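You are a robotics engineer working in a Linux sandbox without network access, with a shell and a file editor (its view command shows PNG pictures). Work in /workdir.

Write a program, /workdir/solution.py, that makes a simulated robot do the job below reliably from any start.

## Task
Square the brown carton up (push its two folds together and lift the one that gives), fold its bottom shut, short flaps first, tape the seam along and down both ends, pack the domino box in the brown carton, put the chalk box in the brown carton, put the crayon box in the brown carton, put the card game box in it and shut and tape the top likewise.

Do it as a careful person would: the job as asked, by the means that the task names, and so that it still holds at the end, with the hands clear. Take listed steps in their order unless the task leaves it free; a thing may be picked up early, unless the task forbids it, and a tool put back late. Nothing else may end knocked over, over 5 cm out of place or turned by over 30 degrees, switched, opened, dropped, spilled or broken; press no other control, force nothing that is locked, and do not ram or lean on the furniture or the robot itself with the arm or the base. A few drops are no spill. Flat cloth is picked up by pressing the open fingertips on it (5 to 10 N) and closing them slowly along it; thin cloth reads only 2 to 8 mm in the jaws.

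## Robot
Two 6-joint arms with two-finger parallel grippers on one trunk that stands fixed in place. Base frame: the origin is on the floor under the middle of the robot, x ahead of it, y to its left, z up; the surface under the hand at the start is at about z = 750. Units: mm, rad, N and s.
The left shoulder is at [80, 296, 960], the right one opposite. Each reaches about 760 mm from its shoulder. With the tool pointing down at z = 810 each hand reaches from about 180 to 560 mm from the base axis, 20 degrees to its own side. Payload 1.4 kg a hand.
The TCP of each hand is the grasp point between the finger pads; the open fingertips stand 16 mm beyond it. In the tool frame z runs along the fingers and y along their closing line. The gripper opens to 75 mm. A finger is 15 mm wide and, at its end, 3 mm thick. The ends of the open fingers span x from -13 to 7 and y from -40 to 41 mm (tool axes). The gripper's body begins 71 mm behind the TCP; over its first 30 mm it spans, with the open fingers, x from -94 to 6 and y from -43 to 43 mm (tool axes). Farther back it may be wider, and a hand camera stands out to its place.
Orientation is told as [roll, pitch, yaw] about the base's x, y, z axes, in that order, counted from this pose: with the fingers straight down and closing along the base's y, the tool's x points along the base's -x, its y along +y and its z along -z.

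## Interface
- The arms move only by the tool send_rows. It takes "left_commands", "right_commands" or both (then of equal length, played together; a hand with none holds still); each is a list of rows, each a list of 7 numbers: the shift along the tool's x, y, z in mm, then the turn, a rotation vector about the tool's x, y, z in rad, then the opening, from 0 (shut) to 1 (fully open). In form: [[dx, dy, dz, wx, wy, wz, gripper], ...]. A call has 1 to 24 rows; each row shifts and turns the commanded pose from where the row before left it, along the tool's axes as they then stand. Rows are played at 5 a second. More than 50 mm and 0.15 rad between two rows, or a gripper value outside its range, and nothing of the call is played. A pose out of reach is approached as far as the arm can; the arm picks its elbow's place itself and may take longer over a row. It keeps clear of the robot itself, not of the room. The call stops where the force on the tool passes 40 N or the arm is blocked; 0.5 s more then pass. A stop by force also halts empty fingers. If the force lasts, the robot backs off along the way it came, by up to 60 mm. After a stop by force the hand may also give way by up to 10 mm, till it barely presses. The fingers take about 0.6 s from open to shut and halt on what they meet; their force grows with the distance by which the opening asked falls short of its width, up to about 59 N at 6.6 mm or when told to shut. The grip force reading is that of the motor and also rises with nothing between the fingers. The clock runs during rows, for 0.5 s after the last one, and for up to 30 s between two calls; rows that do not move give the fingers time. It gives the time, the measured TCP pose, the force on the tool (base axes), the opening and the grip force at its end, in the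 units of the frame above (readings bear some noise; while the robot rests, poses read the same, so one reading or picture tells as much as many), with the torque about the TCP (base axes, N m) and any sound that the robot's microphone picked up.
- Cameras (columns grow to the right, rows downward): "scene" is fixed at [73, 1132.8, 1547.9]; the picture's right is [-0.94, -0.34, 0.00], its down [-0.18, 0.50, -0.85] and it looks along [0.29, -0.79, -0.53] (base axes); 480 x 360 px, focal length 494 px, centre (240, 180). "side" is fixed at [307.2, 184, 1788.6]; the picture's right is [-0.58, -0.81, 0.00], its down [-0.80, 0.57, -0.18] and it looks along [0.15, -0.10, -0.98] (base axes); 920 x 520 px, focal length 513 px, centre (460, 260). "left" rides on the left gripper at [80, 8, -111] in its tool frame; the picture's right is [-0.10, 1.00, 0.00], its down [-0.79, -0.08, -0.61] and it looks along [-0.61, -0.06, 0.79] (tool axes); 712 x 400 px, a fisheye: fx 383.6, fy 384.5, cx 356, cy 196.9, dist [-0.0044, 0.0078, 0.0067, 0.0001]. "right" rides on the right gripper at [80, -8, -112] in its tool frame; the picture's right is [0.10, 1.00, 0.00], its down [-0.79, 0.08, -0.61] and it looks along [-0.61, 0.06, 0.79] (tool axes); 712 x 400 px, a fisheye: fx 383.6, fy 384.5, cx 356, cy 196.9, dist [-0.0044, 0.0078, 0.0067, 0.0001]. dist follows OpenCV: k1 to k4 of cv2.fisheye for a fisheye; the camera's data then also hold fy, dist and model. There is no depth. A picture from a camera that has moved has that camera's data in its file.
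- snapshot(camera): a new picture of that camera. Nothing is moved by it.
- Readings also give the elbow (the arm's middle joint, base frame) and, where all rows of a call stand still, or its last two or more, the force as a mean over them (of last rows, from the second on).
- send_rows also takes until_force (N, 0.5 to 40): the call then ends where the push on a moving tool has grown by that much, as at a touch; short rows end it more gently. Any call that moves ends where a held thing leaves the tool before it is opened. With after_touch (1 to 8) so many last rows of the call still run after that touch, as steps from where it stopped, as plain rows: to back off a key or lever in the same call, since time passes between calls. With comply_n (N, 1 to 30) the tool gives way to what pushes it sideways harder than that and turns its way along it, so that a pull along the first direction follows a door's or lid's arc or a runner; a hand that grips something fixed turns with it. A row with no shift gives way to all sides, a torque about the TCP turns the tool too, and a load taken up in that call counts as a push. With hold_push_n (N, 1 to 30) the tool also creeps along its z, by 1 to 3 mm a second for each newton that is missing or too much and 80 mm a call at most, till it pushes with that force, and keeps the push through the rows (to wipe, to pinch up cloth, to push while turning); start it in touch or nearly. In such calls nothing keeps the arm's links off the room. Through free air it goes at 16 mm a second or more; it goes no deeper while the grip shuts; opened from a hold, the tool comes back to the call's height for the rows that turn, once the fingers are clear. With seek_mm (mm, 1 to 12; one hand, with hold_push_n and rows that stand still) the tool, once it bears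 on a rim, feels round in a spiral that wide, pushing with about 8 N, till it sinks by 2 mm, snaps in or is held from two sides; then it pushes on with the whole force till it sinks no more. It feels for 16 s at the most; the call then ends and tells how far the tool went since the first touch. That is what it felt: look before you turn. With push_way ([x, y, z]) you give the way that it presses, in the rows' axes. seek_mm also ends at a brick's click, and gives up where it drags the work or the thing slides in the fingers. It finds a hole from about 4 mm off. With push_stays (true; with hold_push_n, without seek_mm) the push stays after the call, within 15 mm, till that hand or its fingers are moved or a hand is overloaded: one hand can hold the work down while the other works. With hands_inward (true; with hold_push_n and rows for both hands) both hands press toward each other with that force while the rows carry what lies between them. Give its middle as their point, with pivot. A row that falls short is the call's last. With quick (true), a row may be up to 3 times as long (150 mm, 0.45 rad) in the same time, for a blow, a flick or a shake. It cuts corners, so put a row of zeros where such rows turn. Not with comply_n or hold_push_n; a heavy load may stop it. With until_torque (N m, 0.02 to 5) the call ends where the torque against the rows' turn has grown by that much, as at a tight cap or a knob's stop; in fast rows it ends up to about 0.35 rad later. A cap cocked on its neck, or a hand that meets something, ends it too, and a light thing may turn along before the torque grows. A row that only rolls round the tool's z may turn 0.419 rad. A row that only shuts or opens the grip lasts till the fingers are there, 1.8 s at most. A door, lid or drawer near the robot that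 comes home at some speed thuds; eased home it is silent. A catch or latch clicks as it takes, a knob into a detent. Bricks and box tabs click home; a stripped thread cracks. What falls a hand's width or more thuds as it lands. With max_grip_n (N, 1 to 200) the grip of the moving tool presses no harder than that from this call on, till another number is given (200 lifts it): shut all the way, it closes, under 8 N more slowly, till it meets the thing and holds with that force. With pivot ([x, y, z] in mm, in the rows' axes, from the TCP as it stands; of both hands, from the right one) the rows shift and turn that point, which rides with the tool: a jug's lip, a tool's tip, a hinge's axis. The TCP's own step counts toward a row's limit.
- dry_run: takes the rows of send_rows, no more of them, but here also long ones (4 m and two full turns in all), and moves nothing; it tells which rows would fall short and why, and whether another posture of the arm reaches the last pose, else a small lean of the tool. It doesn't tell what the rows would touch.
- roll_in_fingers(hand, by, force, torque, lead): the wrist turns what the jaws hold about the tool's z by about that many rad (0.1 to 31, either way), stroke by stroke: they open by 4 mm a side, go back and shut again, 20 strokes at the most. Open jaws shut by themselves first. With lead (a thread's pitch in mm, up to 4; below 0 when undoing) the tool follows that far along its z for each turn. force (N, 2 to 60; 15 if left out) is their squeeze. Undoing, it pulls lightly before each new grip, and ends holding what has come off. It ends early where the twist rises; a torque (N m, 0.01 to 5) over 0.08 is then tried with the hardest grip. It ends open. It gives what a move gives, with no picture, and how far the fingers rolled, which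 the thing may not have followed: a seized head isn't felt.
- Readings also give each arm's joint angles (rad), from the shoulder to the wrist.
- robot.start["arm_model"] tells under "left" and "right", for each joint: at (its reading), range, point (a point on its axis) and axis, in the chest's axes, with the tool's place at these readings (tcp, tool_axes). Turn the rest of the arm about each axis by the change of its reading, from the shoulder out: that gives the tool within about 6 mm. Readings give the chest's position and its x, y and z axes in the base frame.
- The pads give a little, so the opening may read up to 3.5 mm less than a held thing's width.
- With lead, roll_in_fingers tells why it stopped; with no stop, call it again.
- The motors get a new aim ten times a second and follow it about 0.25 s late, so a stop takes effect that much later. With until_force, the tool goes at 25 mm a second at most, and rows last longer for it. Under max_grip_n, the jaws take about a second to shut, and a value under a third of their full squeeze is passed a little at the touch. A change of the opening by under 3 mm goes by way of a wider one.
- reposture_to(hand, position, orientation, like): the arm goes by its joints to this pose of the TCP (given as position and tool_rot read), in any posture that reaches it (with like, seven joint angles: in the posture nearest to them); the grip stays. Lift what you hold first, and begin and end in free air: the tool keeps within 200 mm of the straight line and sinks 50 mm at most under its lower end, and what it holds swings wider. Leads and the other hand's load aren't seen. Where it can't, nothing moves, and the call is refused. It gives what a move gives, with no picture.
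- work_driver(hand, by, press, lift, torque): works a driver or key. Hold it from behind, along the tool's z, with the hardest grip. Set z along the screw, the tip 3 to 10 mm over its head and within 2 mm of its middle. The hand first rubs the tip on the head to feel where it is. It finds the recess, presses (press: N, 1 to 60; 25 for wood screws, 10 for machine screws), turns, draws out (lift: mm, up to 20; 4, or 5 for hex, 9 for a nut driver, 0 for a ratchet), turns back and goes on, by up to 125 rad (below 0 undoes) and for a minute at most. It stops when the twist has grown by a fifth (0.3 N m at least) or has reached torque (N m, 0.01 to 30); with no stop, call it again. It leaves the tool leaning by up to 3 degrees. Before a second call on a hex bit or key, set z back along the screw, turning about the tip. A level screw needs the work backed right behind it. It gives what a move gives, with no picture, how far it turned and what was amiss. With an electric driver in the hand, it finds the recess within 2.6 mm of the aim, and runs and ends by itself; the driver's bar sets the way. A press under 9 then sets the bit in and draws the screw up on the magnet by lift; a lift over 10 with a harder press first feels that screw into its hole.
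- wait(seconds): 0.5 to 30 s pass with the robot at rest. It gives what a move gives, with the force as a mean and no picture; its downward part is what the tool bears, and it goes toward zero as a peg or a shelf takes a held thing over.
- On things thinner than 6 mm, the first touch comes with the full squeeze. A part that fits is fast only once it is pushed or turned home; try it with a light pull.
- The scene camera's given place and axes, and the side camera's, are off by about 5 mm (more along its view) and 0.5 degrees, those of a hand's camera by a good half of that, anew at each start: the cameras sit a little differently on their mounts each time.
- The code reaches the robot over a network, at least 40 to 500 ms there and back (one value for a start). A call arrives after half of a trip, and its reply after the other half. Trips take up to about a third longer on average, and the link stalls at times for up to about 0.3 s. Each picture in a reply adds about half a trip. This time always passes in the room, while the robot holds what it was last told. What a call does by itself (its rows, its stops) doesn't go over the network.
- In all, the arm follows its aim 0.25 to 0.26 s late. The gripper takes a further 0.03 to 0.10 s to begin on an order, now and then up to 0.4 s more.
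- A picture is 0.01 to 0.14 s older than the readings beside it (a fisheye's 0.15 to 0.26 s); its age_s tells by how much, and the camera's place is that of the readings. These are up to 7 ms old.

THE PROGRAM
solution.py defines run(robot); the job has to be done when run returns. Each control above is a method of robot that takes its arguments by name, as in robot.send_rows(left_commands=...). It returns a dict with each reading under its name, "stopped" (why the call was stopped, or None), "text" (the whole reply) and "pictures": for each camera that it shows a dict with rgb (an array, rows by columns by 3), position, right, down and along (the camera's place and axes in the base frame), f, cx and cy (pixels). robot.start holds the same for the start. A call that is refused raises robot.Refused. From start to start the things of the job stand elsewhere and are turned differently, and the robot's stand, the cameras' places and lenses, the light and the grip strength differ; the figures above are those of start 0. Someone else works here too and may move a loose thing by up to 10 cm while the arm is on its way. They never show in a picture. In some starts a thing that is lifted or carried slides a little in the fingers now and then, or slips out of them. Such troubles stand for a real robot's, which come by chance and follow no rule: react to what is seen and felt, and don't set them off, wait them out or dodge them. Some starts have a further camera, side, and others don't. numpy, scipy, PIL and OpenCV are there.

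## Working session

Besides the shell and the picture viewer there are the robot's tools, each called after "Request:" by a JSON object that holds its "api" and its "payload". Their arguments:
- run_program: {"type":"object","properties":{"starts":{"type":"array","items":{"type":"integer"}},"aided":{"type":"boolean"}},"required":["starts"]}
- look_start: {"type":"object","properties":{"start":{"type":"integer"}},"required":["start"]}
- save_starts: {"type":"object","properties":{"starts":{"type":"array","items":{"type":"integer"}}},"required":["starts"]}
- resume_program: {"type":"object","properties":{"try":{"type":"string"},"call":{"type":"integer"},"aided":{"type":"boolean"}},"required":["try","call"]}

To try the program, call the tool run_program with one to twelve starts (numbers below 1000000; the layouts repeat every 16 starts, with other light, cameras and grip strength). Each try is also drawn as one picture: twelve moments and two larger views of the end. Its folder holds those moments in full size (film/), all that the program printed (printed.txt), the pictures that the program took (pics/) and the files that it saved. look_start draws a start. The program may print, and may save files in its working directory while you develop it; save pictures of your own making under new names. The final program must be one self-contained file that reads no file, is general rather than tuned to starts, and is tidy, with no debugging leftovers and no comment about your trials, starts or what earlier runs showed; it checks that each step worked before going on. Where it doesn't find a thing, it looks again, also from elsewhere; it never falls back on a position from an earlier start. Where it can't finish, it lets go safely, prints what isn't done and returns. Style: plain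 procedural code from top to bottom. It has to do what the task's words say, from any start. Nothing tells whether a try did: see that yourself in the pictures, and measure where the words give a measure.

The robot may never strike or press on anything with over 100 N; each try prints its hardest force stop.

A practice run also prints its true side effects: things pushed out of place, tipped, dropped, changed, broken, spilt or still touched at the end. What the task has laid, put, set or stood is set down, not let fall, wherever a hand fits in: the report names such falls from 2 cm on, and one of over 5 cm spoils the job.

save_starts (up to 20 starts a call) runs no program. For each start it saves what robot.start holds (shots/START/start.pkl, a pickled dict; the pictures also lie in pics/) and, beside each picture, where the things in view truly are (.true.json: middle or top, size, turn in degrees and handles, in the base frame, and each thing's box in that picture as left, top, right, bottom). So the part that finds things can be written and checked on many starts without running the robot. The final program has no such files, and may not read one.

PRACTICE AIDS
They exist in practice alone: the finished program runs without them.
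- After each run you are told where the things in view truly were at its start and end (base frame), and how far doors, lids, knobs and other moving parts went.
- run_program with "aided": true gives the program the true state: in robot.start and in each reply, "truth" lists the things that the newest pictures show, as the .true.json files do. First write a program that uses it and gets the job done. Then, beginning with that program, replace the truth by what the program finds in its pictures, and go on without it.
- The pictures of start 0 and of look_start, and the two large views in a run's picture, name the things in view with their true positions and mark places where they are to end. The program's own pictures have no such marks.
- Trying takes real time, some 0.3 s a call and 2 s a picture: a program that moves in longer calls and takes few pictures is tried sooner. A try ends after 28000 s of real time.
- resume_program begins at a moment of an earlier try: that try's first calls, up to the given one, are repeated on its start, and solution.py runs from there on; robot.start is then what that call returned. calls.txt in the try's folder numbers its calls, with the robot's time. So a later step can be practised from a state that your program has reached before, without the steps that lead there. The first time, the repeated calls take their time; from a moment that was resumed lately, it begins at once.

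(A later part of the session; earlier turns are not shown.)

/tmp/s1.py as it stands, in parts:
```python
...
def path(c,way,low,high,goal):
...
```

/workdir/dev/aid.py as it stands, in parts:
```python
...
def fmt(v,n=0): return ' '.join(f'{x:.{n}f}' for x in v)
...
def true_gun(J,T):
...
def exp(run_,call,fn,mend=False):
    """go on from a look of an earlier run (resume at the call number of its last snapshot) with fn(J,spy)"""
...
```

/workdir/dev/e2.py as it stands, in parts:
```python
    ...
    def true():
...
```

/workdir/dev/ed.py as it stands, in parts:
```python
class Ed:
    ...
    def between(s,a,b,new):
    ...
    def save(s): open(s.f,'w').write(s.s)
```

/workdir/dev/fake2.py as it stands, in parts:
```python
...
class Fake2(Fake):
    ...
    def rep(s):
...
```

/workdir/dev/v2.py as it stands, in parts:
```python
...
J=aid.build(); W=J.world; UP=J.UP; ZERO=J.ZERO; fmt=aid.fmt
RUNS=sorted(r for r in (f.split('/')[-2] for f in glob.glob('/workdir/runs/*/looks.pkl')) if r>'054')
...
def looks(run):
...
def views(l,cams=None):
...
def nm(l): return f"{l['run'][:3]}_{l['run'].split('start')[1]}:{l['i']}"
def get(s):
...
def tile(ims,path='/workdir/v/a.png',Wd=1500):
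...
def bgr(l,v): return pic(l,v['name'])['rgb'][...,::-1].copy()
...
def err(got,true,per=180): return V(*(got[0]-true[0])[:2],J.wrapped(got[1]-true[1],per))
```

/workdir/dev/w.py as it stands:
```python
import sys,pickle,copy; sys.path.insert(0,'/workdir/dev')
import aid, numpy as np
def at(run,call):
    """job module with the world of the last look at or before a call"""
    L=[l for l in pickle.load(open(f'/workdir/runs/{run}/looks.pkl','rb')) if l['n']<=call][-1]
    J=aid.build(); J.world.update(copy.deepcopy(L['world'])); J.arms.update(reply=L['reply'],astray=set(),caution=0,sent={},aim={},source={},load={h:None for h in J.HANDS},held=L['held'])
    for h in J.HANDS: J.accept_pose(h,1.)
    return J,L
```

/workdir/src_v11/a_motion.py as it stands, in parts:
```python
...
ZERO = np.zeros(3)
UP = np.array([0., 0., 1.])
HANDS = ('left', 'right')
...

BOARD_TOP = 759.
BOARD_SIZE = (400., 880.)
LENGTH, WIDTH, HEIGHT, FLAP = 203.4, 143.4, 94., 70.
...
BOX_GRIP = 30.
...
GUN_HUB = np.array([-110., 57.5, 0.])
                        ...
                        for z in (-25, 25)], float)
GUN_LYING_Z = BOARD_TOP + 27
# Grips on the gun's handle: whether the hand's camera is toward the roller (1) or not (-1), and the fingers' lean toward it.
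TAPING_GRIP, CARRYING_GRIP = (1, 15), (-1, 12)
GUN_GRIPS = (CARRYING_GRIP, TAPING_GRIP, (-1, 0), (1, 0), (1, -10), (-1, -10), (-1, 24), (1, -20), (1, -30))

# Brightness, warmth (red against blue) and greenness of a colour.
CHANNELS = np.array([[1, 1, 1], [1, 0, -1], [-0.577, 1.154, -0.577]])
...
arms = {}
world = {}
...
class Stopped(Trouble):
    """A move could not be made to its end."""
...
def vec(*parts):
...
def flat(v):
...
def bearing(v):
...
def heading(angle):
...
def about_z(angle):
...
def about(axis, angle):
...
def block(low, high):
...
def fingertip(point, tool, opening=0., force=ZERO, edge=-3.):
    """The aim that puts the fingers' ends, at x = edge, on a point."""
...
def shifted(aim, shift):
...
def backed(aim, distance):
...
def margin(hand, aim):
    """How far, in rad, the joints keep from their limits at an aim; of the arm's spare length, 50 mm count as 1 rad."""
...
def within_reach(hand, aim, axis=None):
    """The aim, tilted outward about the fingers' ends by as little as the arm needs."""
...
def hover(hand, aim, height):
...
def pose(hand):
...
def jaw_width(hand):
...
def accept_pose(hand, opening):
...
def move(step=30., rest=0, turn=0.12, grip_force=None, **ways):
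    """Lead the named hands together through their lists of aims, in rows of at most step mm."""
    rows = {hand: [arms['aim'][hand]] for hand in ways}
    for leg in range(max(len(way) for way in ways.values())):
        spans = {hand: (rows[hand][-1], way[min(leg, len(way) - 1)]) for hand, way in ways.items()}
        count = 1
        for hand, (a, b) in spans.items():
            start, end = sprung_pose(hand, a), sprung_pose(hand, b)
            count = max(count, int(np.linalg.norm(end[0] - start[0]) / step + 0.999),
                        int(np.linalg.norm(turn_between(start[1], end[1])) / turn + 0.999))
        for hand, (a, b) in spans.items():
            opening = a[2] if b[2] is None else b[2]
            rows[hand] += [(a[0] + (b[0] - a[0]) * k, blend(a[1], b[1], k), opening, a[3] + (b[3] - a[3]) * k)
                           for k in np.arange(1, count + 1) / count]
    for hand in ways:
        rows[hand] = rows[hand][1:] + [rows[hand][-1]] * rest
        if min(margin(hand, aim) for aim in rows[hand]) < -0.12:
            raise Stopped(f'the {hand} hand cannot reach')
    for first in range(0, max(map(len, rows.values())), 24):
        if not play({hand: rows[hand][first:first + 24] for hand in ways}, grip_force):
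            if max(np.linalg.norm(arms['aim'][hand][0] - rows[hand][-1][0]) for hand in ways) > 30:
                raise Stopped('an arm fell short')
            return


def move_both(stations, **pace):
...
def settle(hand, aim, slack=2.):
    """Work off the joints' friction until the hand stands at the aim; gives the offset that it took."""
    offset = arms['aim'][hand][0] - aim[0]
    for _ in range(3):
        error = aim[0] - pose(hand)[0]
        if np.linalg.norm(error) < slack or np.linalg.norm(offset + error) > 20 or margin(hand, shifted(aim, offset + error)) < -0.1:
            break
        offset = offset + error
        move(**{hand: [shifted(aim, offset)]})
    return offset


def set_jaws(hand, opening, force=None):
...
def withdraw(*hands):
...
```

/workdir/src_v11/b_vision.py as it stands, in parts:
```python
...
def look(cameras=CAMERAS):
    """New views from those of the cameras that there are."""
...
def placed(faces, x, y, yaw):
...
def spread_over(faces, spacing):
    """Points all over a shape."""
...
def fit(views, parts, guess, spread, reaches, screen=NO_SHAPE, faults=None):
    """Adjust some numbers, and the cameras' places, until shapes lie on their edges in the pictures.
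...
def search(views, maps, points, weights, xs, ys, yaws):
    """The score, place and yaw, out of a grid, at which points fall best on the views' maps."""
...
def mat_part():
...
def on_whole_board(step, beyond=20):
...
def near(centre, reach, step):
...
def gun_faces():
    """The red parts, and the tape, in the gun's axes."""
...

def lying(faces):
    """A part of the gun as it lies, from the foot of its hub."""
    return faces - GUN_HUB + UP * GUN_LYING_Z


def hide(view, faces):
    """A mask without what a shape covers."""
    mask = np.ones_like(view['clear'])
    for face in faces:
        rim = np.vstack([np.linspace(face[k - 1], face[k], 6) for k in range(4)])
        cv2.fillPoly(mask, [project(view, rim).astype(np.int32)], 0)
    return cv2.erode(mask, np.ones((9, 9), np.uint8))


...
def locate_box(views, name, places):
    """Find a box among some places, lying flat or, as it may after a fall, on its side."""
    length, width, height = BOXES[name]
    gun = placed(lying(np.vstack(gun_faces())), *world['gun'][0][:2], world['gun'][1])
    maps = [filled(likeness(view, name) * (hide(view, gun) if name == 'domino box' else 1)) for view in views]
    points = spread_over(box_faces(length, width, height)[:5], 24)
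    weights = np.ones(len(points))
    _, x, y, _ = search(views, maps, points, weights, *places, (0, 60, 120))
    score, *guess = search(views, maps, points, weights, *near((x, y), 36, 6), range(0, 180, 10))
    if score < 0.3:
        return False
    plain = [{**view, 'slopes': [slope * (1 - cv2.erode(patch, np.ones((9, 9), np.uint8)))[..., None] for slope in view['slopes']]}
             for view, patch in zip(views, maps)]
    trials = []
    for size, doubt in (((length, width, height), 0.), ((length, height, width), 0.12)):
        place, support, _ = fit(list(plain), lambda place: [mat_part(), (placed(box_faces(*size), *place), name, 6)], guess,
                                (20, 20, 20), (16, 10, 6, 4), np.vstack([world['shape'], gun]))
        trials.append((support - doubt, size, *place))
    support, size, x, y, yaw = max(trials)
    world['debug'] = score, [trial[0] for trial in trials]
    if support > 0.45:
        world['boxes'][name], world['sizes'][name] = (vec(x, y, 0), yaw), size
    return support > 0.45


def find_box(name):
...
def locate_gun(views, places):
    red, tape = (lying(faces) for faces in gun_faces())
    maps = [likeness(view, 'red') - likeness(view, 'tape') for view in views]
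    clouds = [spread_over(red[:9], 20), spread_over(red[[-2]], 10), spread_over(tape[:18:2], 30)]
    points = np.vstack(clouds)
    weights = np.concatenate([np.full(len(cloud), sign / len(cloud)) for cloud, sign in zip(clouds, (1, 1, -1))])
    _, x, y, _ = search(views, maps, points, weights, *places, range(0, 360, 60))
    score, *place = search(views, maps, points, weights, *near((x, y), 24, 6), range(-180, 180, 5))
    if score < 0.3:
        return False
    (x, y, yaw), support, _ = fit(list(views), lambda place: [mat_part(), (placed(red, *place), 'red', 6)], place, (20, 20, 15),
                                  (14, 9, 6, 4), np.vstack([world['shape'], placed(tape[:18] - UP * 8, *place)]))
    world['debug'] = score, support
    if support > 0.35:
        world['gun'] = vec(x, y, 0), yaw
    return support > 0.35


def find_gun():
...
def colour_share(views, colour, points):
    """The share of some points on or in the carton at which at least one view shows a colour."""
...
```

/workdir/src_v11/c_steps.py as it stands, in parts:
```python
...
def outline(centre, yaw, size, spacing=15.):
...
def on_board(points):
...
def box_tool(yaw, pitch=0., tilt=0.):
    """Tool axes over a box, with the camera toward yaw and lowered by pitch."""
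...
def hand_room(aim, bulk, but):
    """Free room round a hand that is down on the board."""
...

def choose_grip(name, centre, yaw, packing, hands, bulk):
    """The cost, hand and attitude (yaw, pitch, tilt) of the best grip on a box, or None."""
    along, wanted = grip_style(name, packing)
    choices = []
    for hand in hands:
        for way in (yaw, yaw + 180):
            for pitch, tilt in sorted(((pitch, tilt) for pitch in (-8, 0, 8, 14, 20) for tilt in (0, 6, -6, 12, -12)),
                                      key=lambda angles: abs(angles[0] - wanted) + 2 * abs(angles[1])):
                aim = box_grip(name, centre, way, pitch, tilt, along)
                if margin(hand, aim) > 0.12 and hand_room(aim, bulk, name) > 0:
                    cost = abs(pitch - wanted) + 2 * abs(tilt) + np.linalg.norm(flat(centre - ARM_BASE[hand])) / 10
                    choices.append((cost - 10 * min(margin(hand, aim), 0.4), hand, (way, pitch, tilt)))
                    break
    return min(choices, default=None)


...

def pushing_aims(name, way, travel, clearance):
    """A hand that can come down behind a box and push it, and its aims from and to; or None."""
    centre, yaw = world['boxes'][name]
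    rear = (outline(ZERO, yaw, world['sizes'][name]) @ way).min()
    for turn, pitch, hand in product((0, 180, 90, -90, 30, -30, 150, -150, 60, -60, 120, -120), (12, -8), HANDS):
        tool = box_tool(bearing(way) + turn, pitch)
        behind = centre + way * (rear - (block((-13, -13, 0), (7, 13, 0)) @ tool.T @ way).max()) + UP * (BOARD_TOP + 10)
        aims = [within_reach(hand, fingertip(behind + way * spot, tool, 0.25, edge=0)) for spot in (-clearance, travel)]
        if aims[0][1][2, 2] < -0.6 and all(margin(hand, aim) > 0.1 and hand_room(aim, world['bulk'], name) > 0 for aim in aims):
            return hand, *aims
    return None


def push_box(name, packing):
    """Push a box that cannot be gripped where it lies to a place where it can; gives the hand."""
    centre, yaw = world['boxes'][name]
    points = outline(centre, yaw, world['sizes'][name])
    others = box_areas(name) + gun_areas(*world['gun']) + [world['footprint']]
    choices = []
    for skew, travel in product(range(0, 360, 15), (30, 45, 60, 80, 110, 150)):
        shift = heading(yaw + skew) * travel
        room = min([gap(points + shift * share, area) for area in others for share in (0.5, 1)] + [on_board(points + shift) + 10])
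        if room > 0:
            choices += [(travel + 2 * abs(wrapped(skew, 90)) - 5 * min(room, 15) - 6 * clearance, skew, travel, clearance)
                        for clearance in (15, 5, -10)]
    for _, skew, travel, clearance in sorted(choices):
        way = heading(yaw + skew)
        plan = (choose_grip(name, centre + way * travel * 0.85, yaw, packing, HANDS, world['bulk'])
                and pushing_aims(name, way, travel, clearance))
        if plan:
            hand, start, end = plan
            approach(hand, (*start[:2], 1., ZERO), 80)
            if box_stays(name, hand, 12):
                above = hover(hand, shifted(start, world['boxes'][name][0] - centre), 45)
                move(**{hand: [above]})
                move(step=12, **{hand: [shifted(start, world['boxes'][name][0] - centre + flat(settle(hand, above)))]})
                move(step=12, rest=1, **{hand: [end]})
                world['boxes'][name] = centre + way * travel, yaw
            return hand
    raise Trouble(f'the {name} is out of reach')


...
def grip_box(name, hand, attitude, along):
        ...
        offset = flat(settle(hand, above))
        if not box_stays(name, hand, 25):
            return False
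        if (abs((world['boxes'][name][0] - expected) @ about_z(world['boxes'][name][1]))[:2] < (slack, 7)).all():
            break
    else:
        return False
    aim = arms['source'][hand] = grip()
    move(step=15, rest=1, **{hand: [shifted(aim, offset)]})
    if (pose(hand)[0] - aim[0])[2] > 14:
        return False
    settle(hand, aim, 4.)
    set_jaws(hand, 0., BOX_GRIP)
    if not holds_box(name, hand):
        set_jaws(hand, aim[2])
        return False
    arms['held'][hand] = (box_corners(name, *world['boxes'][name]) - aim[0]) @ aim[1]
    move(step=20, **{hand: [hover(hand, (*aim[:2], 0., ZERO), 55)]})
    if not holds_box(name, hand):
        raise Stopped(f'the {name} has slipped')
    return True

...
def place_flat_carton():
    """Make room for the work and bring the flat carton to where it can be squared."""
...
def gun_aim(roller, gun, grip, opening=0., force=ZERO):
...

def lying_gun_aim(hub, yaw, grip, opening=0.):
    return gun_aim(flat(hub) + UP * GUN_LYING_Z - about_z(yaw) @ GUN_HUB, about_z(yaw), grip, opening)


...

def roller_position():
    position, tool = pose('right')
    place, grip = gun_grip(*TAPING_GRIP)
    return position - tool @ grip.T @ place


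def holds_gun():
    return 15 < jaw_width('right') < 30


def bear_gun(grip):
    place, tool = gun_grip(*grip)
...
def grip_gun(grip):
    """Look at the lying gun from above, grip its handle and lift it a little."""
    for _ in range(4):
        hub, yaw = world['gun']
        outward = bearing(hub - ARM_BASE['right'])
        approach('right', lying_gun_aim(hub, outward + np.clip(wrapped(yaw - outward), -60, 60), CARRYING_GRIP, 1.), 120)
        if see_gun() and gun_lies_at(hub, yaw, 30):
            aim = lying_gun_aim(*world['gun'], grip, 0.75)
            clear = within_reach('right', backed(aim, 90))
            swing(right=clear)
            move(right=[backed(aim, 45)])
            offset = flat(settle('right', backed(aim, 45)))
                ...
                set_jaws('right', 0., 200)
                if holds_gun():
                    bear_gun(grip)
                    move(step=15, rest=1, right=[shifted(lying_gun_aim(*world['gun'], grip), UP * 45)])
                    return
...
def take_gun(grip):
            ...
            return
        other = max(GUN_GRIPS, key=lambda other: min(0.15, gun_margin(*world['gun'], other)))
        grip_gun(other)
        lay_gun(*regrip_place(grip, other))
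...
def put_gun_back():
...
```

View /workdir/v/a.png

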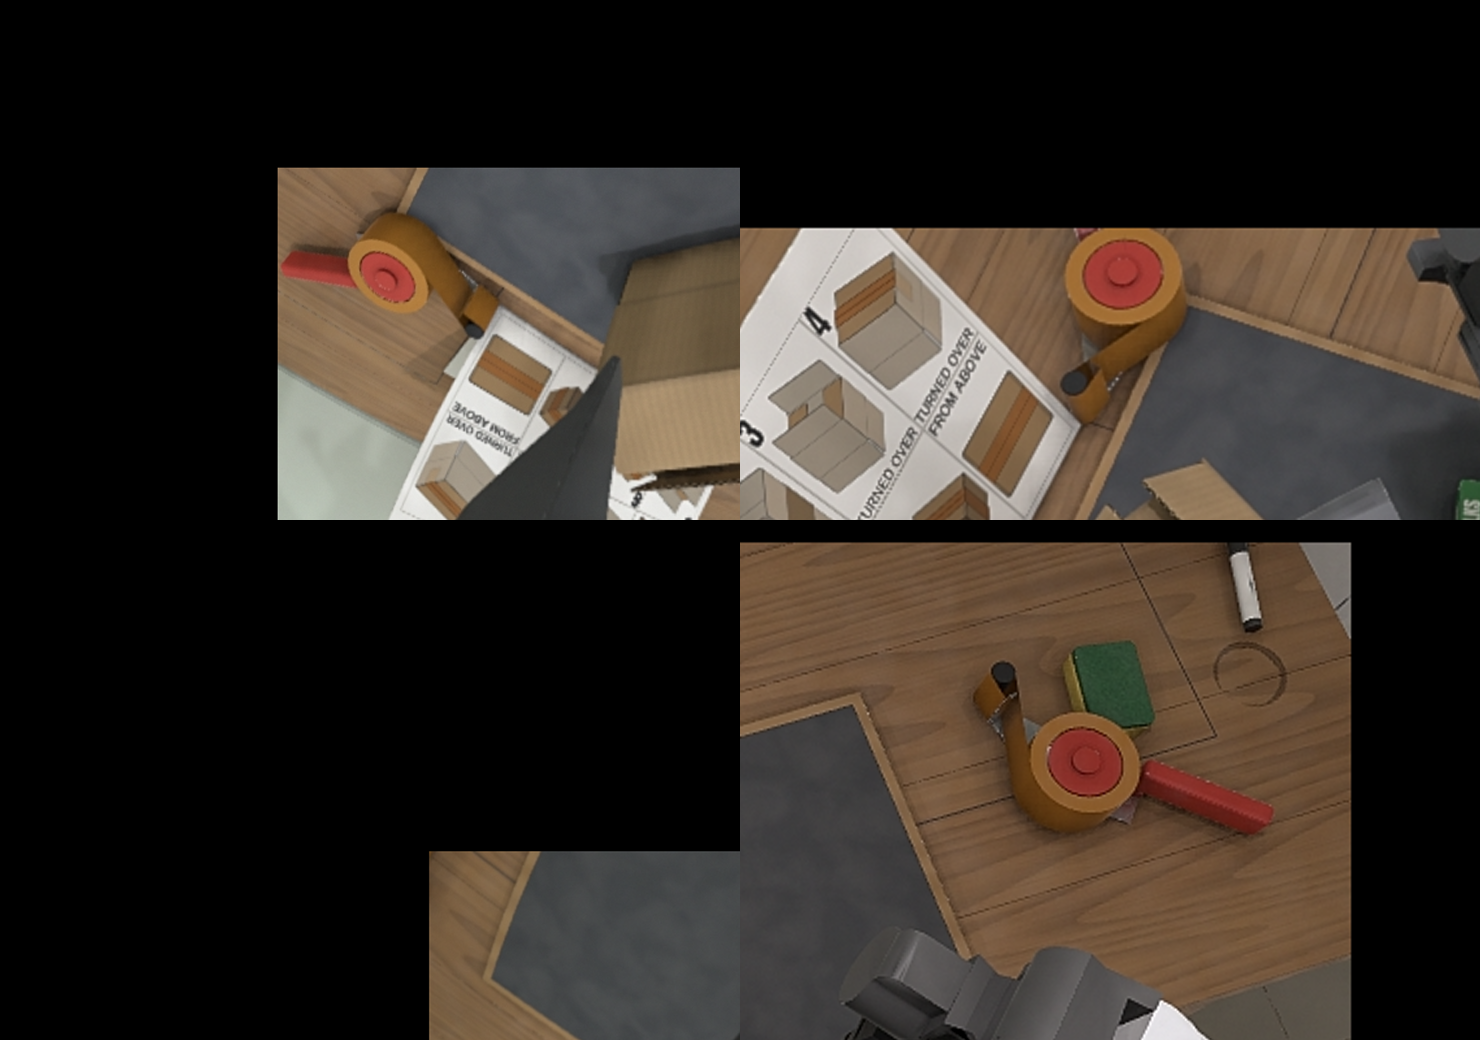

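```bash
cd /workdir && python3 - <<'EOF'
import sys; sys.path.insert(0,'dev')
from ed import Ed
e=Ed('src/a_motion.py')
e.rep("BOARD_TOP = 759.\n","TABLE_TOP, BOARD_TOP = 750., 759.\n")
e.rep("GUN_LYING_Z = BOARD_TOP + 27\n","")
e.rep("(1, -20), (1, -30))\n","(1, -20), (1, -30))\nGUN_TILTS = sorted(range(-35, 36, 5), key=abs)\n")
e.save()
e=Ed('src/b_vision.py')
e.between("def lying(faces):","def hide(",'''def lying(points, hub, yaw):
    """Points of the gun as it lies, on the board or beside it."""
    floor = np.interp(on_board(hub[None]), [-45, 0], [TABLE_TOP, BOARD_TOP])
    return flat(hub) + UP * (floor + 27) + (points - GUN_HUB) @ about_z(yaw).T


''')
e.rep("gun = placed(lying(np.vstack(gun_faces())), *world['gun'][0][:2], world['gun'][1])","gun = lying(np.vstack(gun_faces()), *world['gun'])")
e.rep("    red, tape = (lying(faces) for faces in gun_faces())\n","    red, tape = gun_faces()\n")
e.rep("    points = np.vstack(clouds)\n","    points = np.vstack(clouds) - GUN_HUB + UP * (BOARD_TOP + 24)\n")
e.rep("score, *place = search(views, maps, points, weights, *near((x, y), 24, 6), range(-180, 180, 5))",
      "score, x, y, yaw = search(views, maps, points, weights, *near((x, y), 24, 6), range(-180, 180, 5))")
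e.between("    (x, y, yaw), support, _ = fit(list(views), lambda place: [mat_part(), (placed(red","    world['debug'] = score, support",
'''    screen = np.vstack([world['shape'], lying(tape[:18] - UP * 8, vec(x, y, 0), yaw)])
    (x, y, yaw), support, _ = fit(list(views), lambda place: [mat_part(), (lying(red, flat(place), place[2]), 'red', 6)],
                                  (x, y, yaw), (20, 20, 15), (14, 9, 6, 4), screen)
''')
e.rep('''    hub, yaw = world['gun']
    share = colour_share(look(('right', 'scene', 'side')), 'red', placed(lying(spread_over(gun_faces()[0][[-2]], 8)), *hub[:2], yaw))
''','''    share = colour_share(look(('right', 'scene', 'side')), 'red', lying(spread_over(gun_faces()[0][[-2]], 8), *world['gun']))
''')
e.save()
e=Ed('src/c_steps.py')
e.between("def lying_gun_aim(","def roller_position",'''def lying_gun_aim(hub, yaw, grip, opening=0., tilt=0.):
    """The aim at the lying gun's handle; tilted about the handle, the hand reaches farther."""
    position, tool, _, _ = gun_aim(lying(ZERO, hub, yaw), about_z(yaw), grip)
    return position + UP * abs(tilt) / 4, about(heading(yaw), tilt) @ tool, opening, ZERO


def gun_margin(hub, yaw, grip, tilt=0.):
    aim = lying_gun_aim(hub, yaw, grip, tilt=tilt)
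    return min(margin('right', aim), margin('right', backed(aim, 45)) + 0.06)


''')
e.rep('''def holds_gun():
    return 15 < jaw_width('right') < 30


''','')
e.rep('''            aim = lying_gun_aim(*world['gun'], grip, 0.75)
''','''            tilt = max(GUN_TILTS, key=lambda tilt: min(0.1, gun_margin(*world['gun'], grip, tilt)) - abs(tilt) / 100)
            aim = lying_gun_aim(*world['gun'], grip, 0.75, tilt)
''')
e.rep("                if holds_gun():\n","                if 15 < jaw_width('right') < 30 + abs(tilt) / 2:\n")
e.rep("right=[shifted(lying_gun_aim(*world['gun'], grip), UP * 45)])","right=[hover('right', (*aim[:2], 0., ZERO), 45 + 2 * abs(tilt))])")
e.rep('''        other = max(GUN_GRIPS, key=lambda other: min(0.15, gun_margin(*world['gun'], other)))
''','''        _, other = max(product(GUN_TILTS, GUN_GRIPS), key=lambda choice: min(0.15, gun_margin(*world['gun'], *choice[::-1])))
''')
e.save()
EOF
grep -n "GUN_LYING_Z\|holds_gun\|lying(" src/*.py dev/fake2.py dev/aid.py dev/lib.py | cut -c1-170
cat > dev/t_gv.py <<'EOF'
import sys; sys.path.insert(0,'/workdir/dev')
from v2 import *
runs=[r for r in RUNS if any(r.startswith(a) for a in sys.argv[1:])]
E=[]
for run in runs:
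  for l in looks(run):
    t=l['tag'].split('<')[0]
    if t not in('see_gun','find_gun') or 'red tape gun' not in l['alltruth']: continue
    V_=views(l); true=aid.true_gun(J,l['alltruth'])
    ok=J.locate_gun(V_,J.near(W['gun'][0],110,12)) if t=='see_gun' else (J.locate_gun(V_,J.on_whole_board(14)) or J.locate_gun(V_,J.on_whole_board(14,150)))
    e=err(W['gun'],true,360); E.append(e)
    if not ok or np.abs(e).max()>6 or J.on_board(true[0][None])<0: print(nm(l),t,list(l['pics']),ok,fmt(e,1),np.round(np.array(W.get('debug',[0]))*100))
print(len(E),np.round(np.mean(E,0),1),np.round(np.std(E,0),1))
EOF
python3 dev/t_gv.py 069_start148 069_start155 069_start144 068
```

```text
src/b_vision.py:340:def lying(points, hub, yaw):
src/b_vision.py:367:    gun = lying(np.vstack(gun_faces()), *world['gun'])
src/b_vision.py:407:    screen = np.vstack([world['shape'], lying(tape[:18] - UP * 8, vec(x, y, 0), yaw)])
src/b_vision.py:408:    (x, y, yaw), support, _ = fit(list(views), lambda place: [mat_part(), (lying(red, flat(place), place[2]), 'red', 6)],
src/b_vision.py:427:    share = colour_share(look(('right', 'scene', 'side')), 'red', lying(spread_over(gun_faces()[0][[-2]], 8), *world['gun']))
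src/c_steps.py:683:    position, tool, _, _ = gun_aim(lying(ZERO, hub, yaw), about_z(yaw), grip)
069_148:27 find_gun ['left', 'right', 'scene', 'side'] True 2.0 -3.2 -0.7 [238.  51.]
069_148:28 see_gun ['right', 'scene', 'side'] True 1.5 -1.3 -0.1 [179.  55.]
069_148:29 find_gun ['left', 'right', 'scene', 'side'] True 1.6 -2.1 -1.0 [238.  46.]
069_148:30 see_gun ['right', 'scene', 'side'] True 1.9 -1.7 -0.1 [181.  54.]
069_148:31 find_gun ['left', 'right', 'scene', 'side'] True 1.9 -2.7 -1.0 [236.  48.]
069_148:32 see_gun ['right', 'scene', 'side'] True 1.9 -1.7 -0.1 [179.  56.]
069_148:33 find_gun ['left', 'right', 'scene', 'side'] True 1.4 -2.4 -0.5 [237.  47.]
069_148:34 see_gun ['right', 'scene', 'side'] True 2.1 -1.9 -0.2 [180.  56.]
069_148:35 find_gun ['left', 'right', 'scene', 'side'] True 2.3 -3.2 -1.1 [238.  47.]
069_148:36 see_gun ['right', 'scene', 'side'] True 2.1 -1.9 -0.3 [181.  58.]
069_148:37 find_gun ['left', 'right', 'scene', 'side'] True 2.1 -3.6 -0.5 [237.  50.]
069_155:54 find_gun ['left', 'right', 'scene', 'side'] True -0.2 0.1 0.2 [91. 49.]
069_155:55 see_gun ['right', 'scene', 'side'] True 3.4 -3.2 1.2 [138.  74.]
069_155:56 find_gun ['left', 'right', 'scene', 'side'] True -0.3 0.1 0.3 [91. 49.]
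069_155:57 see_gun ['right', 'scene', 'side'] True 3.9 -2.7 1.1 [139.  74.]
069_155:58 find_gun ['left', 'right', 'scene', 'side'] True -0.2 0.2 0.3 [91. 49.]
069_155:59 see_gun ['right', 'scene', 'side'] True 3.6 -3.0 1.1 [141.  72.]
069_155:60 find_gun ['left', 'right', 'scene', 'side'] True -0.1 0.1 0.2 [91. 49.]
069_155:61 see_gun ['right', 'scene', 'side'] True 3.9 -2.8 1.1 [137.  72.]
069_155:62 find_gun ['left', 'right', 'scene', 'side'] True -0.1 0.2 0.2 [91. 49.]
069_155:63 see_gun ['right', 'scene', 'side'] True 5.2 -2.7 0.7 [137.  68.]
069_155:64 find_gun ['left', 'right', 'scene', 'side'] True -0.3 0.2 0.3 [91. 49.]
39 [ 0.9 -1.4  0.1] [1.9 1.5 0.8]
```

```bash
cd /workdir && cut -c1-200 runs/069_start159/vis.txt | tail -12; grep -n "push_box\|STEP" runs/069_start159/trace.txt | cut -c1-250 | tail -8; python3 - <<'EOF'
import sys; sys.path.insert(0,'/workdir/dev')
from v2 import *
for s in ('069_148:27','069_155:54'): print(s,get(s)['n'],get(s)['reply']['clock'])
L=looks('069_start159'); l=L[-1]; print(l['n'],l['tag']); W_=l['world']
print(W_['boxes'],W_['tube'],W_['board'],W_['gun'],W_['footprint'],W_['bulk'],W_['spot'])
ims=[]
for l in (L[-3],L[-1]):
    for v in views(l):
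        if v['name'] in('left','right','scene'): ims.append(bgr(l,v))
tile(ims)
EOF
```

```text
4 c20 ok chalk box locate_things e 1.0 -0.6 0.3  ((5.11),[(0.90),(0.34)]) cpu1
4 c20 ok crayon box locate_things e -0.5 0.1 -0.5  ((5.37),[(0.94),(0.29)]) cpu1
4 c20 ok card game box locate_things e 1.5 -1.1 0.3  ((8.03),[(0.93),(0.30)]) cpu1
5 c26 ok domino box see_box e 0.4 0.8 -0.3  ((1.52),[(0.90),(0.42)]) cpu2
6 c32 ok domino box see_box e 1.3 1.4 -0.2  ((0.99),[(0.85),(0.34)]) cpu0
7 c49 ok domino box find_box e -0.4 0.5 0.6  ((2.52),[(0.93),(0.62)]) cpu1
8 c56 ok chalk box see_box e 0.7 -1.3 0.5  ((1.79),[(0.86),(0.40)]) cpu2
9 c64 ok chalk box see_box e 0.2 -1.3 1.6  ((1.85),[(0.87),(0.45)]) cpu0
10 c72 ok chalk box see_box e -2.7 0.2 0.9  ((1.81),[(0.86),(0.50)]) cpu1
11 c78 ok chalk box see_box e -5.5 0.0 0.2  ((1.26),[(0.56),(0.42)]) cpu0
12 c88 ok chalk box see_box e -4.7 1.9 -0.0  ((1.46),[(0.72),(0.49)]) cpu0
12 c90 FAIL back_off Trouble('the chalk box is out of reach') push_box:173<pick_box:223<move_box_clear:274<attempt:27<clear_areas:284<place_fl None cpu3
1:STEP 0 call 0 t 0.0
12:STEP 1 call 20 t 16.6
32:50 t68 approach:120<push_box:165 r[1 -1 0 F 0 1 -0 w75] | C 390 -40 765 top 1.00 -0.00 -0.00 az 90 th 2 b 0 -0 0 0 t ? ? ? ? 
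33:51 t70 approach:121<push_box:165 l[-2 -2 -1 F -1 3 0 w75] | C 390 -40 766 top 1.00 -0.00 0.01 az 90 th 2 b 0 -0 0 0 t ? ? ? 0 
34:52 t71 approach:122<push_box:165 l[-2 -0 1 F -0 -0 -1 w75] | C 390 -40 765 top 1.00 0.00 0.00 az 90 th 2 b 0 -0 0 0 t ? ? 0 0 
36:57 t74 push_box:168<pick_box:223 l[-0 -1 2 F 0 -0 -0 w44] | C 390 -40 765 top 1.00 -0.00 0.00 az 90 th 2 b 0 -0 0 0 t 0 ? 0 0 
37:58 t75 push_box:169<pick_box:223 l[-2 -1 4 F -1 1 1 w18] | C 390 -40 765 top 1.00 -0.00 0.00 az 90 th 2 b 0 -0 0 0 t 0 ? 0 0 
38:59 t77 push_box:170<pick_box:223 l[-2 -3 -1 F 0 -1 -0 w18] | C 390 -40 765 top 1.00 -0.00 0.00 az 90 th 2 b 0 -0 0 0 t 0 ? 0 0 chal 222 14 774 y-98 t0 
069_148:27 251 379.4
069_155:54 526 774.1
88 see_box<pick_box<move_box_clear<clear_areas
{'domino box': (array([529.6, 221.5,   0. ]), np.float64(90.57014198040473)), 'chalk box': (array([216.5,  15. ,   0. ]), np.float64(82.2086325716569)), 'crayon box': (array([358.5, 306.1,   0. ]), np.float64(55.475374129649374)), 'card game box': (array([ 436.5, -276.1,    0. ]), np.float64(5.270127585844385))} (array([391.4,  31.3,   0. ]), np.float64(-0.04896623231647963), np.float64(1.774269296453658)) (array([390.5, -40.3,   0. ]), np.float64(0.19678143817081126)) (array([ 431.5, -393.2,    0. ]), np.float64(-0.5538831414782592)) (array([391.3, -38.7,   0. ]), np.float64(-0.04896623231647963), array([244. , 343.3])) (array([0., 0., 0.]), 0.0, (1.0, 1.0), 0.0) [405.  15.   0.]
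```

View /workdir/v/a.png

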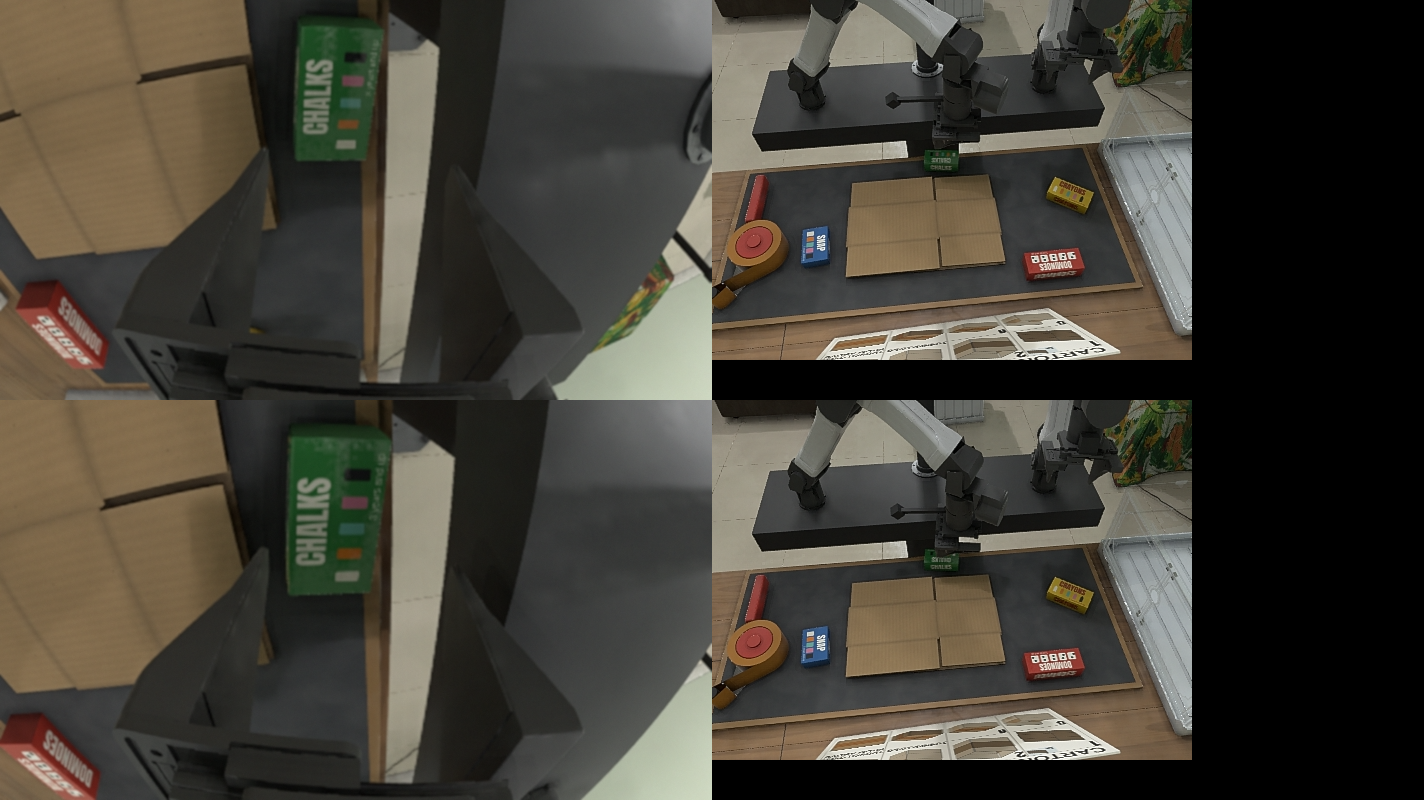

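```bash
cd /workdir && sed -n '39,60p' runs/069_start159/trace.txt | sed 's/| C.*t [0?] [0?] [0?] [0?]//' | cut -c1-250; cat > dev/t_159.py <<'EOF'
import sys; sys.path.insert(0,'/workdir/dev')
from w import *
np.set_printoptions(precision=1,suppress=True,linewidth=200)
J,L=at('069_start159',88); W=J.world; n='chalk box'
for caution in (0,4,8):
  J.arms['caution']=caution
  for x in (210,213,216,219,222):
    c=J.vec(x,15,0); W['boxes'][n]=c,82.
    print(caution,x,J.choose_grip(n,c,82.,False,J.HANDS,W['bulk']))
EOF
python3 dev/t_159.py
```

```text
60 t78 lift_away:126<pick_box:229 l[-3 -1 -3 F -0 1 -1 w18]  
61 t79 look:93<see_box:393   
65 t82 pick_box:231<move_box_clear:274 l[1 -2 -2 F 1 -1 1 w75]  
66 t84 approach:120<grip_box:186 l[0 -1 1 F -1 -0 -0 w75]  
67 t87 approach:121<grip_box:186 r[3 -4 2 F -0 2 -0 w71]  
68 t88 approach:122<grip_box:186 r[1 -3 2 F 0 -1 1 w71]  
69 t89 look:93<see_box:393   
73 t90 grip_box:193<pick_box:226 r[2 -1 4 F 0 1 0 w71]  
74 t91 grip_box:194<pick_box:226 r[3 -1 3 F 0 -0 0 w71]  
75 t92 look:93<see_box:393   
79 t94 grip_box:202<pick_box:226 r[2 -0 7 F 0 0 0 w71]  right hand out of reach, approached as far as the arm can: row 3 (row 3: the arm would meet the robot's body; short by 5.0 mm and 0.0 rad)
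80 t95 grip_box:205<pick_box:226 r[2 0 15 F -0 -0 -0 w71]  right hand out of reach, approached as far as the arm can: row 1 (row 1: the arm would meet the robot's body; short by 13.0 mm and 0.0 rad)
81 t96 grip_box:205<pick_box:226 r[1 1 23 F 0 0 -1 w71]  right hand out of reach, approached as far as the arm can: row 1 (row 1: the arm would meet the robot's body; short by 20.0 mm and 0.0 rad)
82 t97 grip_box:206<pick_box:226 r[1 0 19 F 0 -1 0 w51]  right hand out of reach, approached as far as the arm can: row 1 (row 1: the arm would meet the robot's body; short by 19.0 mm and 0.0 rad)
83 t98 grip_box:208<pick_box:226 r[0 2 12 F -1 0 8 w70]  
84 t98 lift_away:126<pick_box:229 r[-1 2 -2 F 0 -0 -1 w70]  
85 t100 look:93<see_box:393   
89 t102 pick_box:231<move_box_clear:274 r[-1 1 -2 F 0 -0 0 w75]  
90 t103 REPOSTURE pick_box:231<move_box_clear:274 r[-1 1 -0 F 1 -0 -1 w75]  
91 t107 back_off:9<run:1012 l[0 -0 1 F -0 -0 1 w75]  
92 t108 back_off:9<run:1012 r[-1 1 -0 F 0 -0 0 w75]  
93 t108 REPOSTURE back_off:15<run:1012 l[0 -0 1 F 1 0 0 w75]  
0 210 None
0 213 None
0 216 None
0 219 (np.float64(55.28540774881311), 'right', (262.0, 0, -12))
0 222 (np.float64(55.42160357747797), 'right', (262.0, 0, -12))
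4 210 None
4 213 None
4 216 None
4 219 None
4 222 (np.float64(63.42160357747797), 'right', (262.0, -8, -12))
8 210 None
8 213 None
8 216 None
8 219 None
8 222 None
```

```bash
cd /workdir && python3 - <<'EOF'
import sys; sys.path.insert(0,'dev')
from ed import Ed
e=Ed('src/a_motion.py')
e.rep('''lists of aims, in rows of at most step mm."""''','''lists of aims, in rows of at most step mm; gives whether they got there."""''')
e.rep('''                raise Stopped('an arm fell short')
            return
''','''                raise Stopped('an arm fell short')
            return False
    return True
''')
e.rep('''        offset = offset + error
        move(**{hand: [shifted(aim, offset)]})
    return offset
''','''        if not move(**{hand: [shifted(aim, offset + error)]}):
            move(**{hand: [shifted(aim, offset)]})
            break
        offset = offset + error
    return offset
''')
e.save()
e=Ed('src/c_steps.py')
e.between("def pushing_aims(","def push_box(",'''def pushing_aims(name, way, travel, clearance):
    """A hand that can come down behind a box, or with no clearance on top of it, and push it; and its aims from and to."""
    (centre, yaw), size = world['boxes'][name], world['sizes'][name]
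    rear = (outline(ZERO, yaw, size) @ way).min()
    for lean, turn, hand in product(((12, 0), (-8, 0), (0, 18), (0, -18)), (0, 180, 90, -90, 30, -30, 150, -150, 60, -60, 120, -120), HANDS):
        tool = box_tool(bearing(way) + turn, *lean)
        if clearance:
            touch, press = centre + way * (rear - (block((-13, -13, 0), (7, 13, 0)) @ tool.T @ way).max()) + UP * (BOARD_TOP + 10), 0.
        else:
            touch, press = centre + UP * (BOARD_TOP + size[2]), 6.
        aims = [within_reach(hand, fingertip(touch + way * spot, tool, 0.25, (way * drag - UP) * press, 0))
                for spot, drag in ((-clearance, 0.), (travel, 0.7))]
        if aims[0][1][2, 2] < -0.6 and all(margin(hand, aim) > 0.1 and hand_room(aim, world['bulk'], name) > 0 for aim in aims):
            return hand, *aims
    return None


''')
e.rep("(30, 45, 60, 80, 110, 150)):","(18, 30, 45, 60, 80, 110, 150)):")
e.rep("for clearance in (15, 5, -10)]","for clearance in (15, 5, 0)]")
e.rep('''                above = hover(hand, shifted(start, world['boxes'][name][0] - centre), 45)
                move(**{hand: [above]})
                move(step=12, **{hand: [shifted(start, world['boxes'][name][0] - centre + flat(settle(hand, above)))]})
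                move(step=12, rest=1, **{hand: [end]})
''','''                moved = world['boxes'][name][0] - centre
                above = hover(hand, shifted(start, moved), 45)
                move(**{hand: [above]})
                move(step=12, rest=1, **{hand: [(start[0] + moved + flat(settle(hand, above)), *start[1:])]})
                move(step=12, rest=1, **{hand: [end]})
''')
e.rep('''    move(step=15, rest=1, **{hand: [shifted(aim, offset)]})
    if (pose(hand)[0] - aim[0])[2] > 14:
        return False
    settle(hand, aim, 4.)
    set_jaws(hand, 0., BOX_GRIP)
''','''    arrived = move(step=15, rest=1, **{hand: [shifted(aim, offset)]})
    if (pose(hand)[0] - aim[0])[2] > 14:
        return False
    if arrived:
        settle(hand, aim, 4.)
    else:
        accept_pose(hand, aim[2])
    set_jaws(hand, 0., BOX_GRIP)
''')
e.save()
EOF
cat > dev/t_159.py <<'EOF'
import sys,time; sys.path.insert(0,'/workdir/dev')
from w import *
np.set_printoptions(precision=1,suppress=True,linewidth=200)
J,L=at('069_start159',88); W=J.world; n='chalk box'
class X(Exception): pass
def ap(hand,aim,h):
    f=sys._getframe(1).f_locals; print('  plan',hand,f['way'],f['travel'],f['clearance'],aim[0],aim[1][:,2]*100,aim[1][:,0]*100); raise X
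J.approach=ap
for caution in (0,4,10):
  J.arms['caution']=caution
  for x in (204,210,216,222):
   for y in (15,-34,-100):
    c=J.vec(x,y,0); W['boxes'][n]=c,82.; t=time.time()
    g=J.choose_grip(n,c,82.,False,J.HANDS,W['bulk']); print(caution,x,y,g,end='')
    if not g:
        try: J.push_box(n,False)
        except X: pass
        except J.Trouble as e: print(e,round(time.time()-t))
    else: print()
EOF
python3 dev/t_159.py
```

```text
0 204 15 None  plan left [ 1.  -0.1  0. ] 18 0 [206.2  14.7 804.8] [-13.8   1.9 -99. ] [-98.1  13.8  13.9]
0 204 -34 None  plan left [ 1.  -0.1  0. ] 18 0 [206.2 -34.3 804.8] [-13.8   1.9 -99. ] [-98.1  13.8  13.9]
0 204 -100 None  plan left [ 1.  -0.1  0. ] 18 0 [ 206.2 -100.3  804.8] [-13.8   1.9 -99. ] [-98.1  13.8  13.9]
0 210 15 None  plan left [0.1 1.  0. ] 80 15 [202.4 -55.1 784.8] [-13.8   1.9 -99. ] [-98.1  13.8  13.9]
0 210 -34 None  plan left [0.1 1.  0. ] 80 15 [ 202.4 -104.1  784.8] [-13.8   1.9 -99. ] [-98.1  13.8  13.9]
0 210 -100 None  plan left [0.1 1.  0. ] 80 15 [ 202.2 -169.3  784.9] [-12.3  -3.  -99.2] [-98.3  14.4  11.7]
0 216 15 None  plan left [0.1 1.  0. ] 18 15 [208.4 -55.1 784.8] [-13.8   1.9 -99. ] [-98.1  13.8  13.9]
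0 216 -34 None  plan left [0.1 1.  0. ] 18 15 [ 208.4 -104.1  784.8] [-13.8   1.9 -99. ] [-98.1  13.8  13.9]
0 216 -100 None  plan left [0.1 1.  0. ] 18 15 [ 208.1 -169.3  784.9] [-12.2  -3.  -99.2] [-98.3  14.4  11.7]
0 222 15 (np.float64(55.42160357747797), 'right', (262.0, 0, -12))
0 222 -34 (np.float64(51.14482300479487), 'right', (262.0, 0, -12))
0 222 -100 (np.float64(45.73790978304182), 'right', (262.0, 0, -12))
4 204 15 None  plan left [ 1.  -0.1  0. ] 30 0 [206.2  14.7 804.8] [-13.8   1.9 -99. ] [-98.1  13.8  13.9]
4 204 -34 None  plan left [ 1.  -0.1  0. ] 30 0 [206.2 -34.3 804.8] [-13.8   1.9 -99. ] [-98.1  13.8  13.9]
4 204 -100 None  plan left [ 1.  -0.1  0. ] 30 0 [ 206.2 -100.3  804.8] [-13.8   1.9 -99. ] [-98.1  13.8  13.9]
4 210 15 None  plan left [ 1.  -0.1  0. ] 18 0 [212.2  14.7 804.8] [-13.8   1.9 -99. ] [-98.1  13.8  13.9]
4 210 -34 None  plan left [ 1.  -0.1  0. ] 18 0 [212.2 -34.3 804.8] [-13.8   1.9 -99. ] [-98.1  13.8  13.9]
4 210 -100 None  plan left [ 1.  -0.1  0. ] 18 0 [ 212.2 -100.3  804.8] [-13.8   1.9 -99. ] [-98.1  13.8  13.9]
4 216 15 None  plan right [0.4 0.9 0. ] 18 0 [216.9  17.  804.8] [ -5.4 -12.8 -99. ] [-38.7 -91.2  13.9]
4 216 -34 None  plan right [0.4 0.9 0. ] 18 0 [216.9 -32.  804.8] [ -5.4 -12.8 -99. ] [-38.7 -91.2  13.9]
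4 216 -100 None  plan right [0.4 0.9 0. ] 18 0 [216.9 -98.  804.8] [ -5.4 -12.8 -99. ] [-38.7 -91.2  13.9]
4 222 15 (np.float64(63.42160357747797), 'right', (262.0, -8, -12))
4 222 -34 (np.float64(59.14482300479487), 'right', (262.0, -8, -12))
4 222 -100 (np.float64(53.73790978304182), 'right', (262.0, -8, -12))
10 204 15 None  plan left [ 1.  -0.1  0. ] 30 0 [206.2  14.7 804.8] [-13.8   1.9 -99. ] [-98.1  13.8  13.9]
10 204 -34 None  plan left [ 1.  -0.1  0. ] 30 0 [206.2 -34.3 804.8] [-13.8   1.9 -99. ] [-98.1  13.8  13.9]
10 204 -100 None  plan left [ 1.  -0.1  0. ] 30 0 [ 206.2 -100.3  804.8] [-13.8   1.9 -99. ] [-98.1  13.8  13.9]
10 210 15 None  plan left [ 1.  -0.1  0. ] 30 0 [212.2  14.7 804.8] [-13.8   1.9 -99. ] [-98.1  13.8  13.9]
10 210 -34 None  plan left [ 1.  -0.1  0. ] 30 0 [212.2 -34.3 804.8] [-13.8   1.9 -99. ] [-98.1  13.8  13.9]
10 210 -100 None  plan left [ 1.  -0.1  0. ] 30 0 [ 212.2 -100.3  804.8] [-13.8   1.9 -99. ] [-98.1  13.8  13.9]
10 216 15 None  plan left [ 1.  -0.1  0. ] 18 0 [218.2  14.7 804.8] [-13.8   1.9 -99. ] [-98.1  13.8  13.9]
10 216 -34 None  plan left [ 1.  -0.1  0. ] 18 0 [218.2 -34.3 804.8] [-13.8   1.9 -99. ] [-98.1  13.8  13.9]
10 216 -100 None  plan left [ 1.  -0.1  0. ] 18 0 [ 218.2 -100.3  804.8] [-13.8   1.9 -99. ] [-98.1  13.8  13.9]
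10 222 15 None  plan right [0.4 0.9 0. ] 18 0 [222.9  17.  804.8] [ -5.4 -12.8 -99. ] [-38.7 -91.2  13.9]
10 222 -34 None  plan right [0.4 0.9 0. ] 18 0 [222.9 -32.  804.8] [ -5.4 -12.8 -99. ] [-38.7 -91.2  13.9]
10 222 -100 None  plan right [0.4 0.9 0. ] 18 0 [222.9 -98.  804.8] [ -5.4 -12.8 -99. ] [-38.7 -91.2  13.9]
```

```bash
cd /workdir && python3 - <<'EOF'
import sys; sys.path.insert(0,'dev')
from ed import Ed
e=Ed('src/c_steps.py')
e.rep("def choose_grip(name, centre, yaw, packing, hands, bulk):","def choose_grip(name, centre, yaw, packing, hands, bulk, spare=0.):")
e.rep("if margin(hand, aim) > 0.12 and hand_room(aim, bulk, name) > 0:","if margin(hand, aim) > 0.12 and hand_room(aim, bulk, name) > spare:")
e.rep("choose_grip(name, centre + way * travel * 0.85, yaw, packing, HANDS, world['bulk'])","choose_grip(name, centre + way * travel * 0.85, yaw, packing, HANDS, world['bulk'], 4.)")
e.save()
EOF
python3 dev/t_159.py | cut -c1-70 | awk 'NR%3==1'
cat > solution.py <<'EOF'
import sys; sys.path.insert(0,'/workdir/dev')
import aid
def box(J,spy):
    J.arms['caution']=10
    J.withdraw('right'); J.find_box('chalk box'); J.place_flat_carton()
def gun(J,spy):
    J.find_gun(); J.put_gun_back()
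def run(robot):
    t=robot.start['clock']
    (aid.exp('069_start159',88,box) if t<200 else aid.exp('069_start148',251,gun) if t<500 else aid.exp('069_start155',526,gun))(robot)
EOF
```

```text
0 204 15 None  plan left [ 1.  -0.1  0. ] 30 0 [206.2  14.7 804.8] [-1
0 210 15 None  plan left [0.1 1.  0. ] 110 15 [202.4 -55.1 784.8] [-13
0 216 15 None  plan left [0.4 0.9 0. ] 18 15 [187.1 -58.  784.8] [-13.
0 222 15 (np.float64(55.42160357747797), 'right', (262.0, 0, -12))
4 204 15 None  plan left [ 1.  -0.1  0. ] 30 0 [206.2  14.7 804.8] [-1
4 210 15 None  plan left [ 1.  -0.1  0. ] 30 0 [212.2  14.7 804.8] [-1
4 216 15 None  plan left [ 1.  -0.1  0. ] 18 0 [218.2  14.7 804.8] [-1
4 222 15 (np.float64(63.42160357747797), 'right', (262.0, -8, -12))
10 204 15 None  plan left [ 0.8 -0.6  0. ] 45 0 [206.2  14.7 804.8] [-
10 210 15 None  plan left [ 1.  -0.1  0. ] 30 0 [212.2  14.7 804.8] [-
10 216 15 None  plan left [0.1 1.  0. ] 150 0 [218.2  14.7 804.8] [-13
10 222 15 None  plan left [ 1.  -0.1  0. ] 18 0 [224.2  14.7 804.8] [-
```

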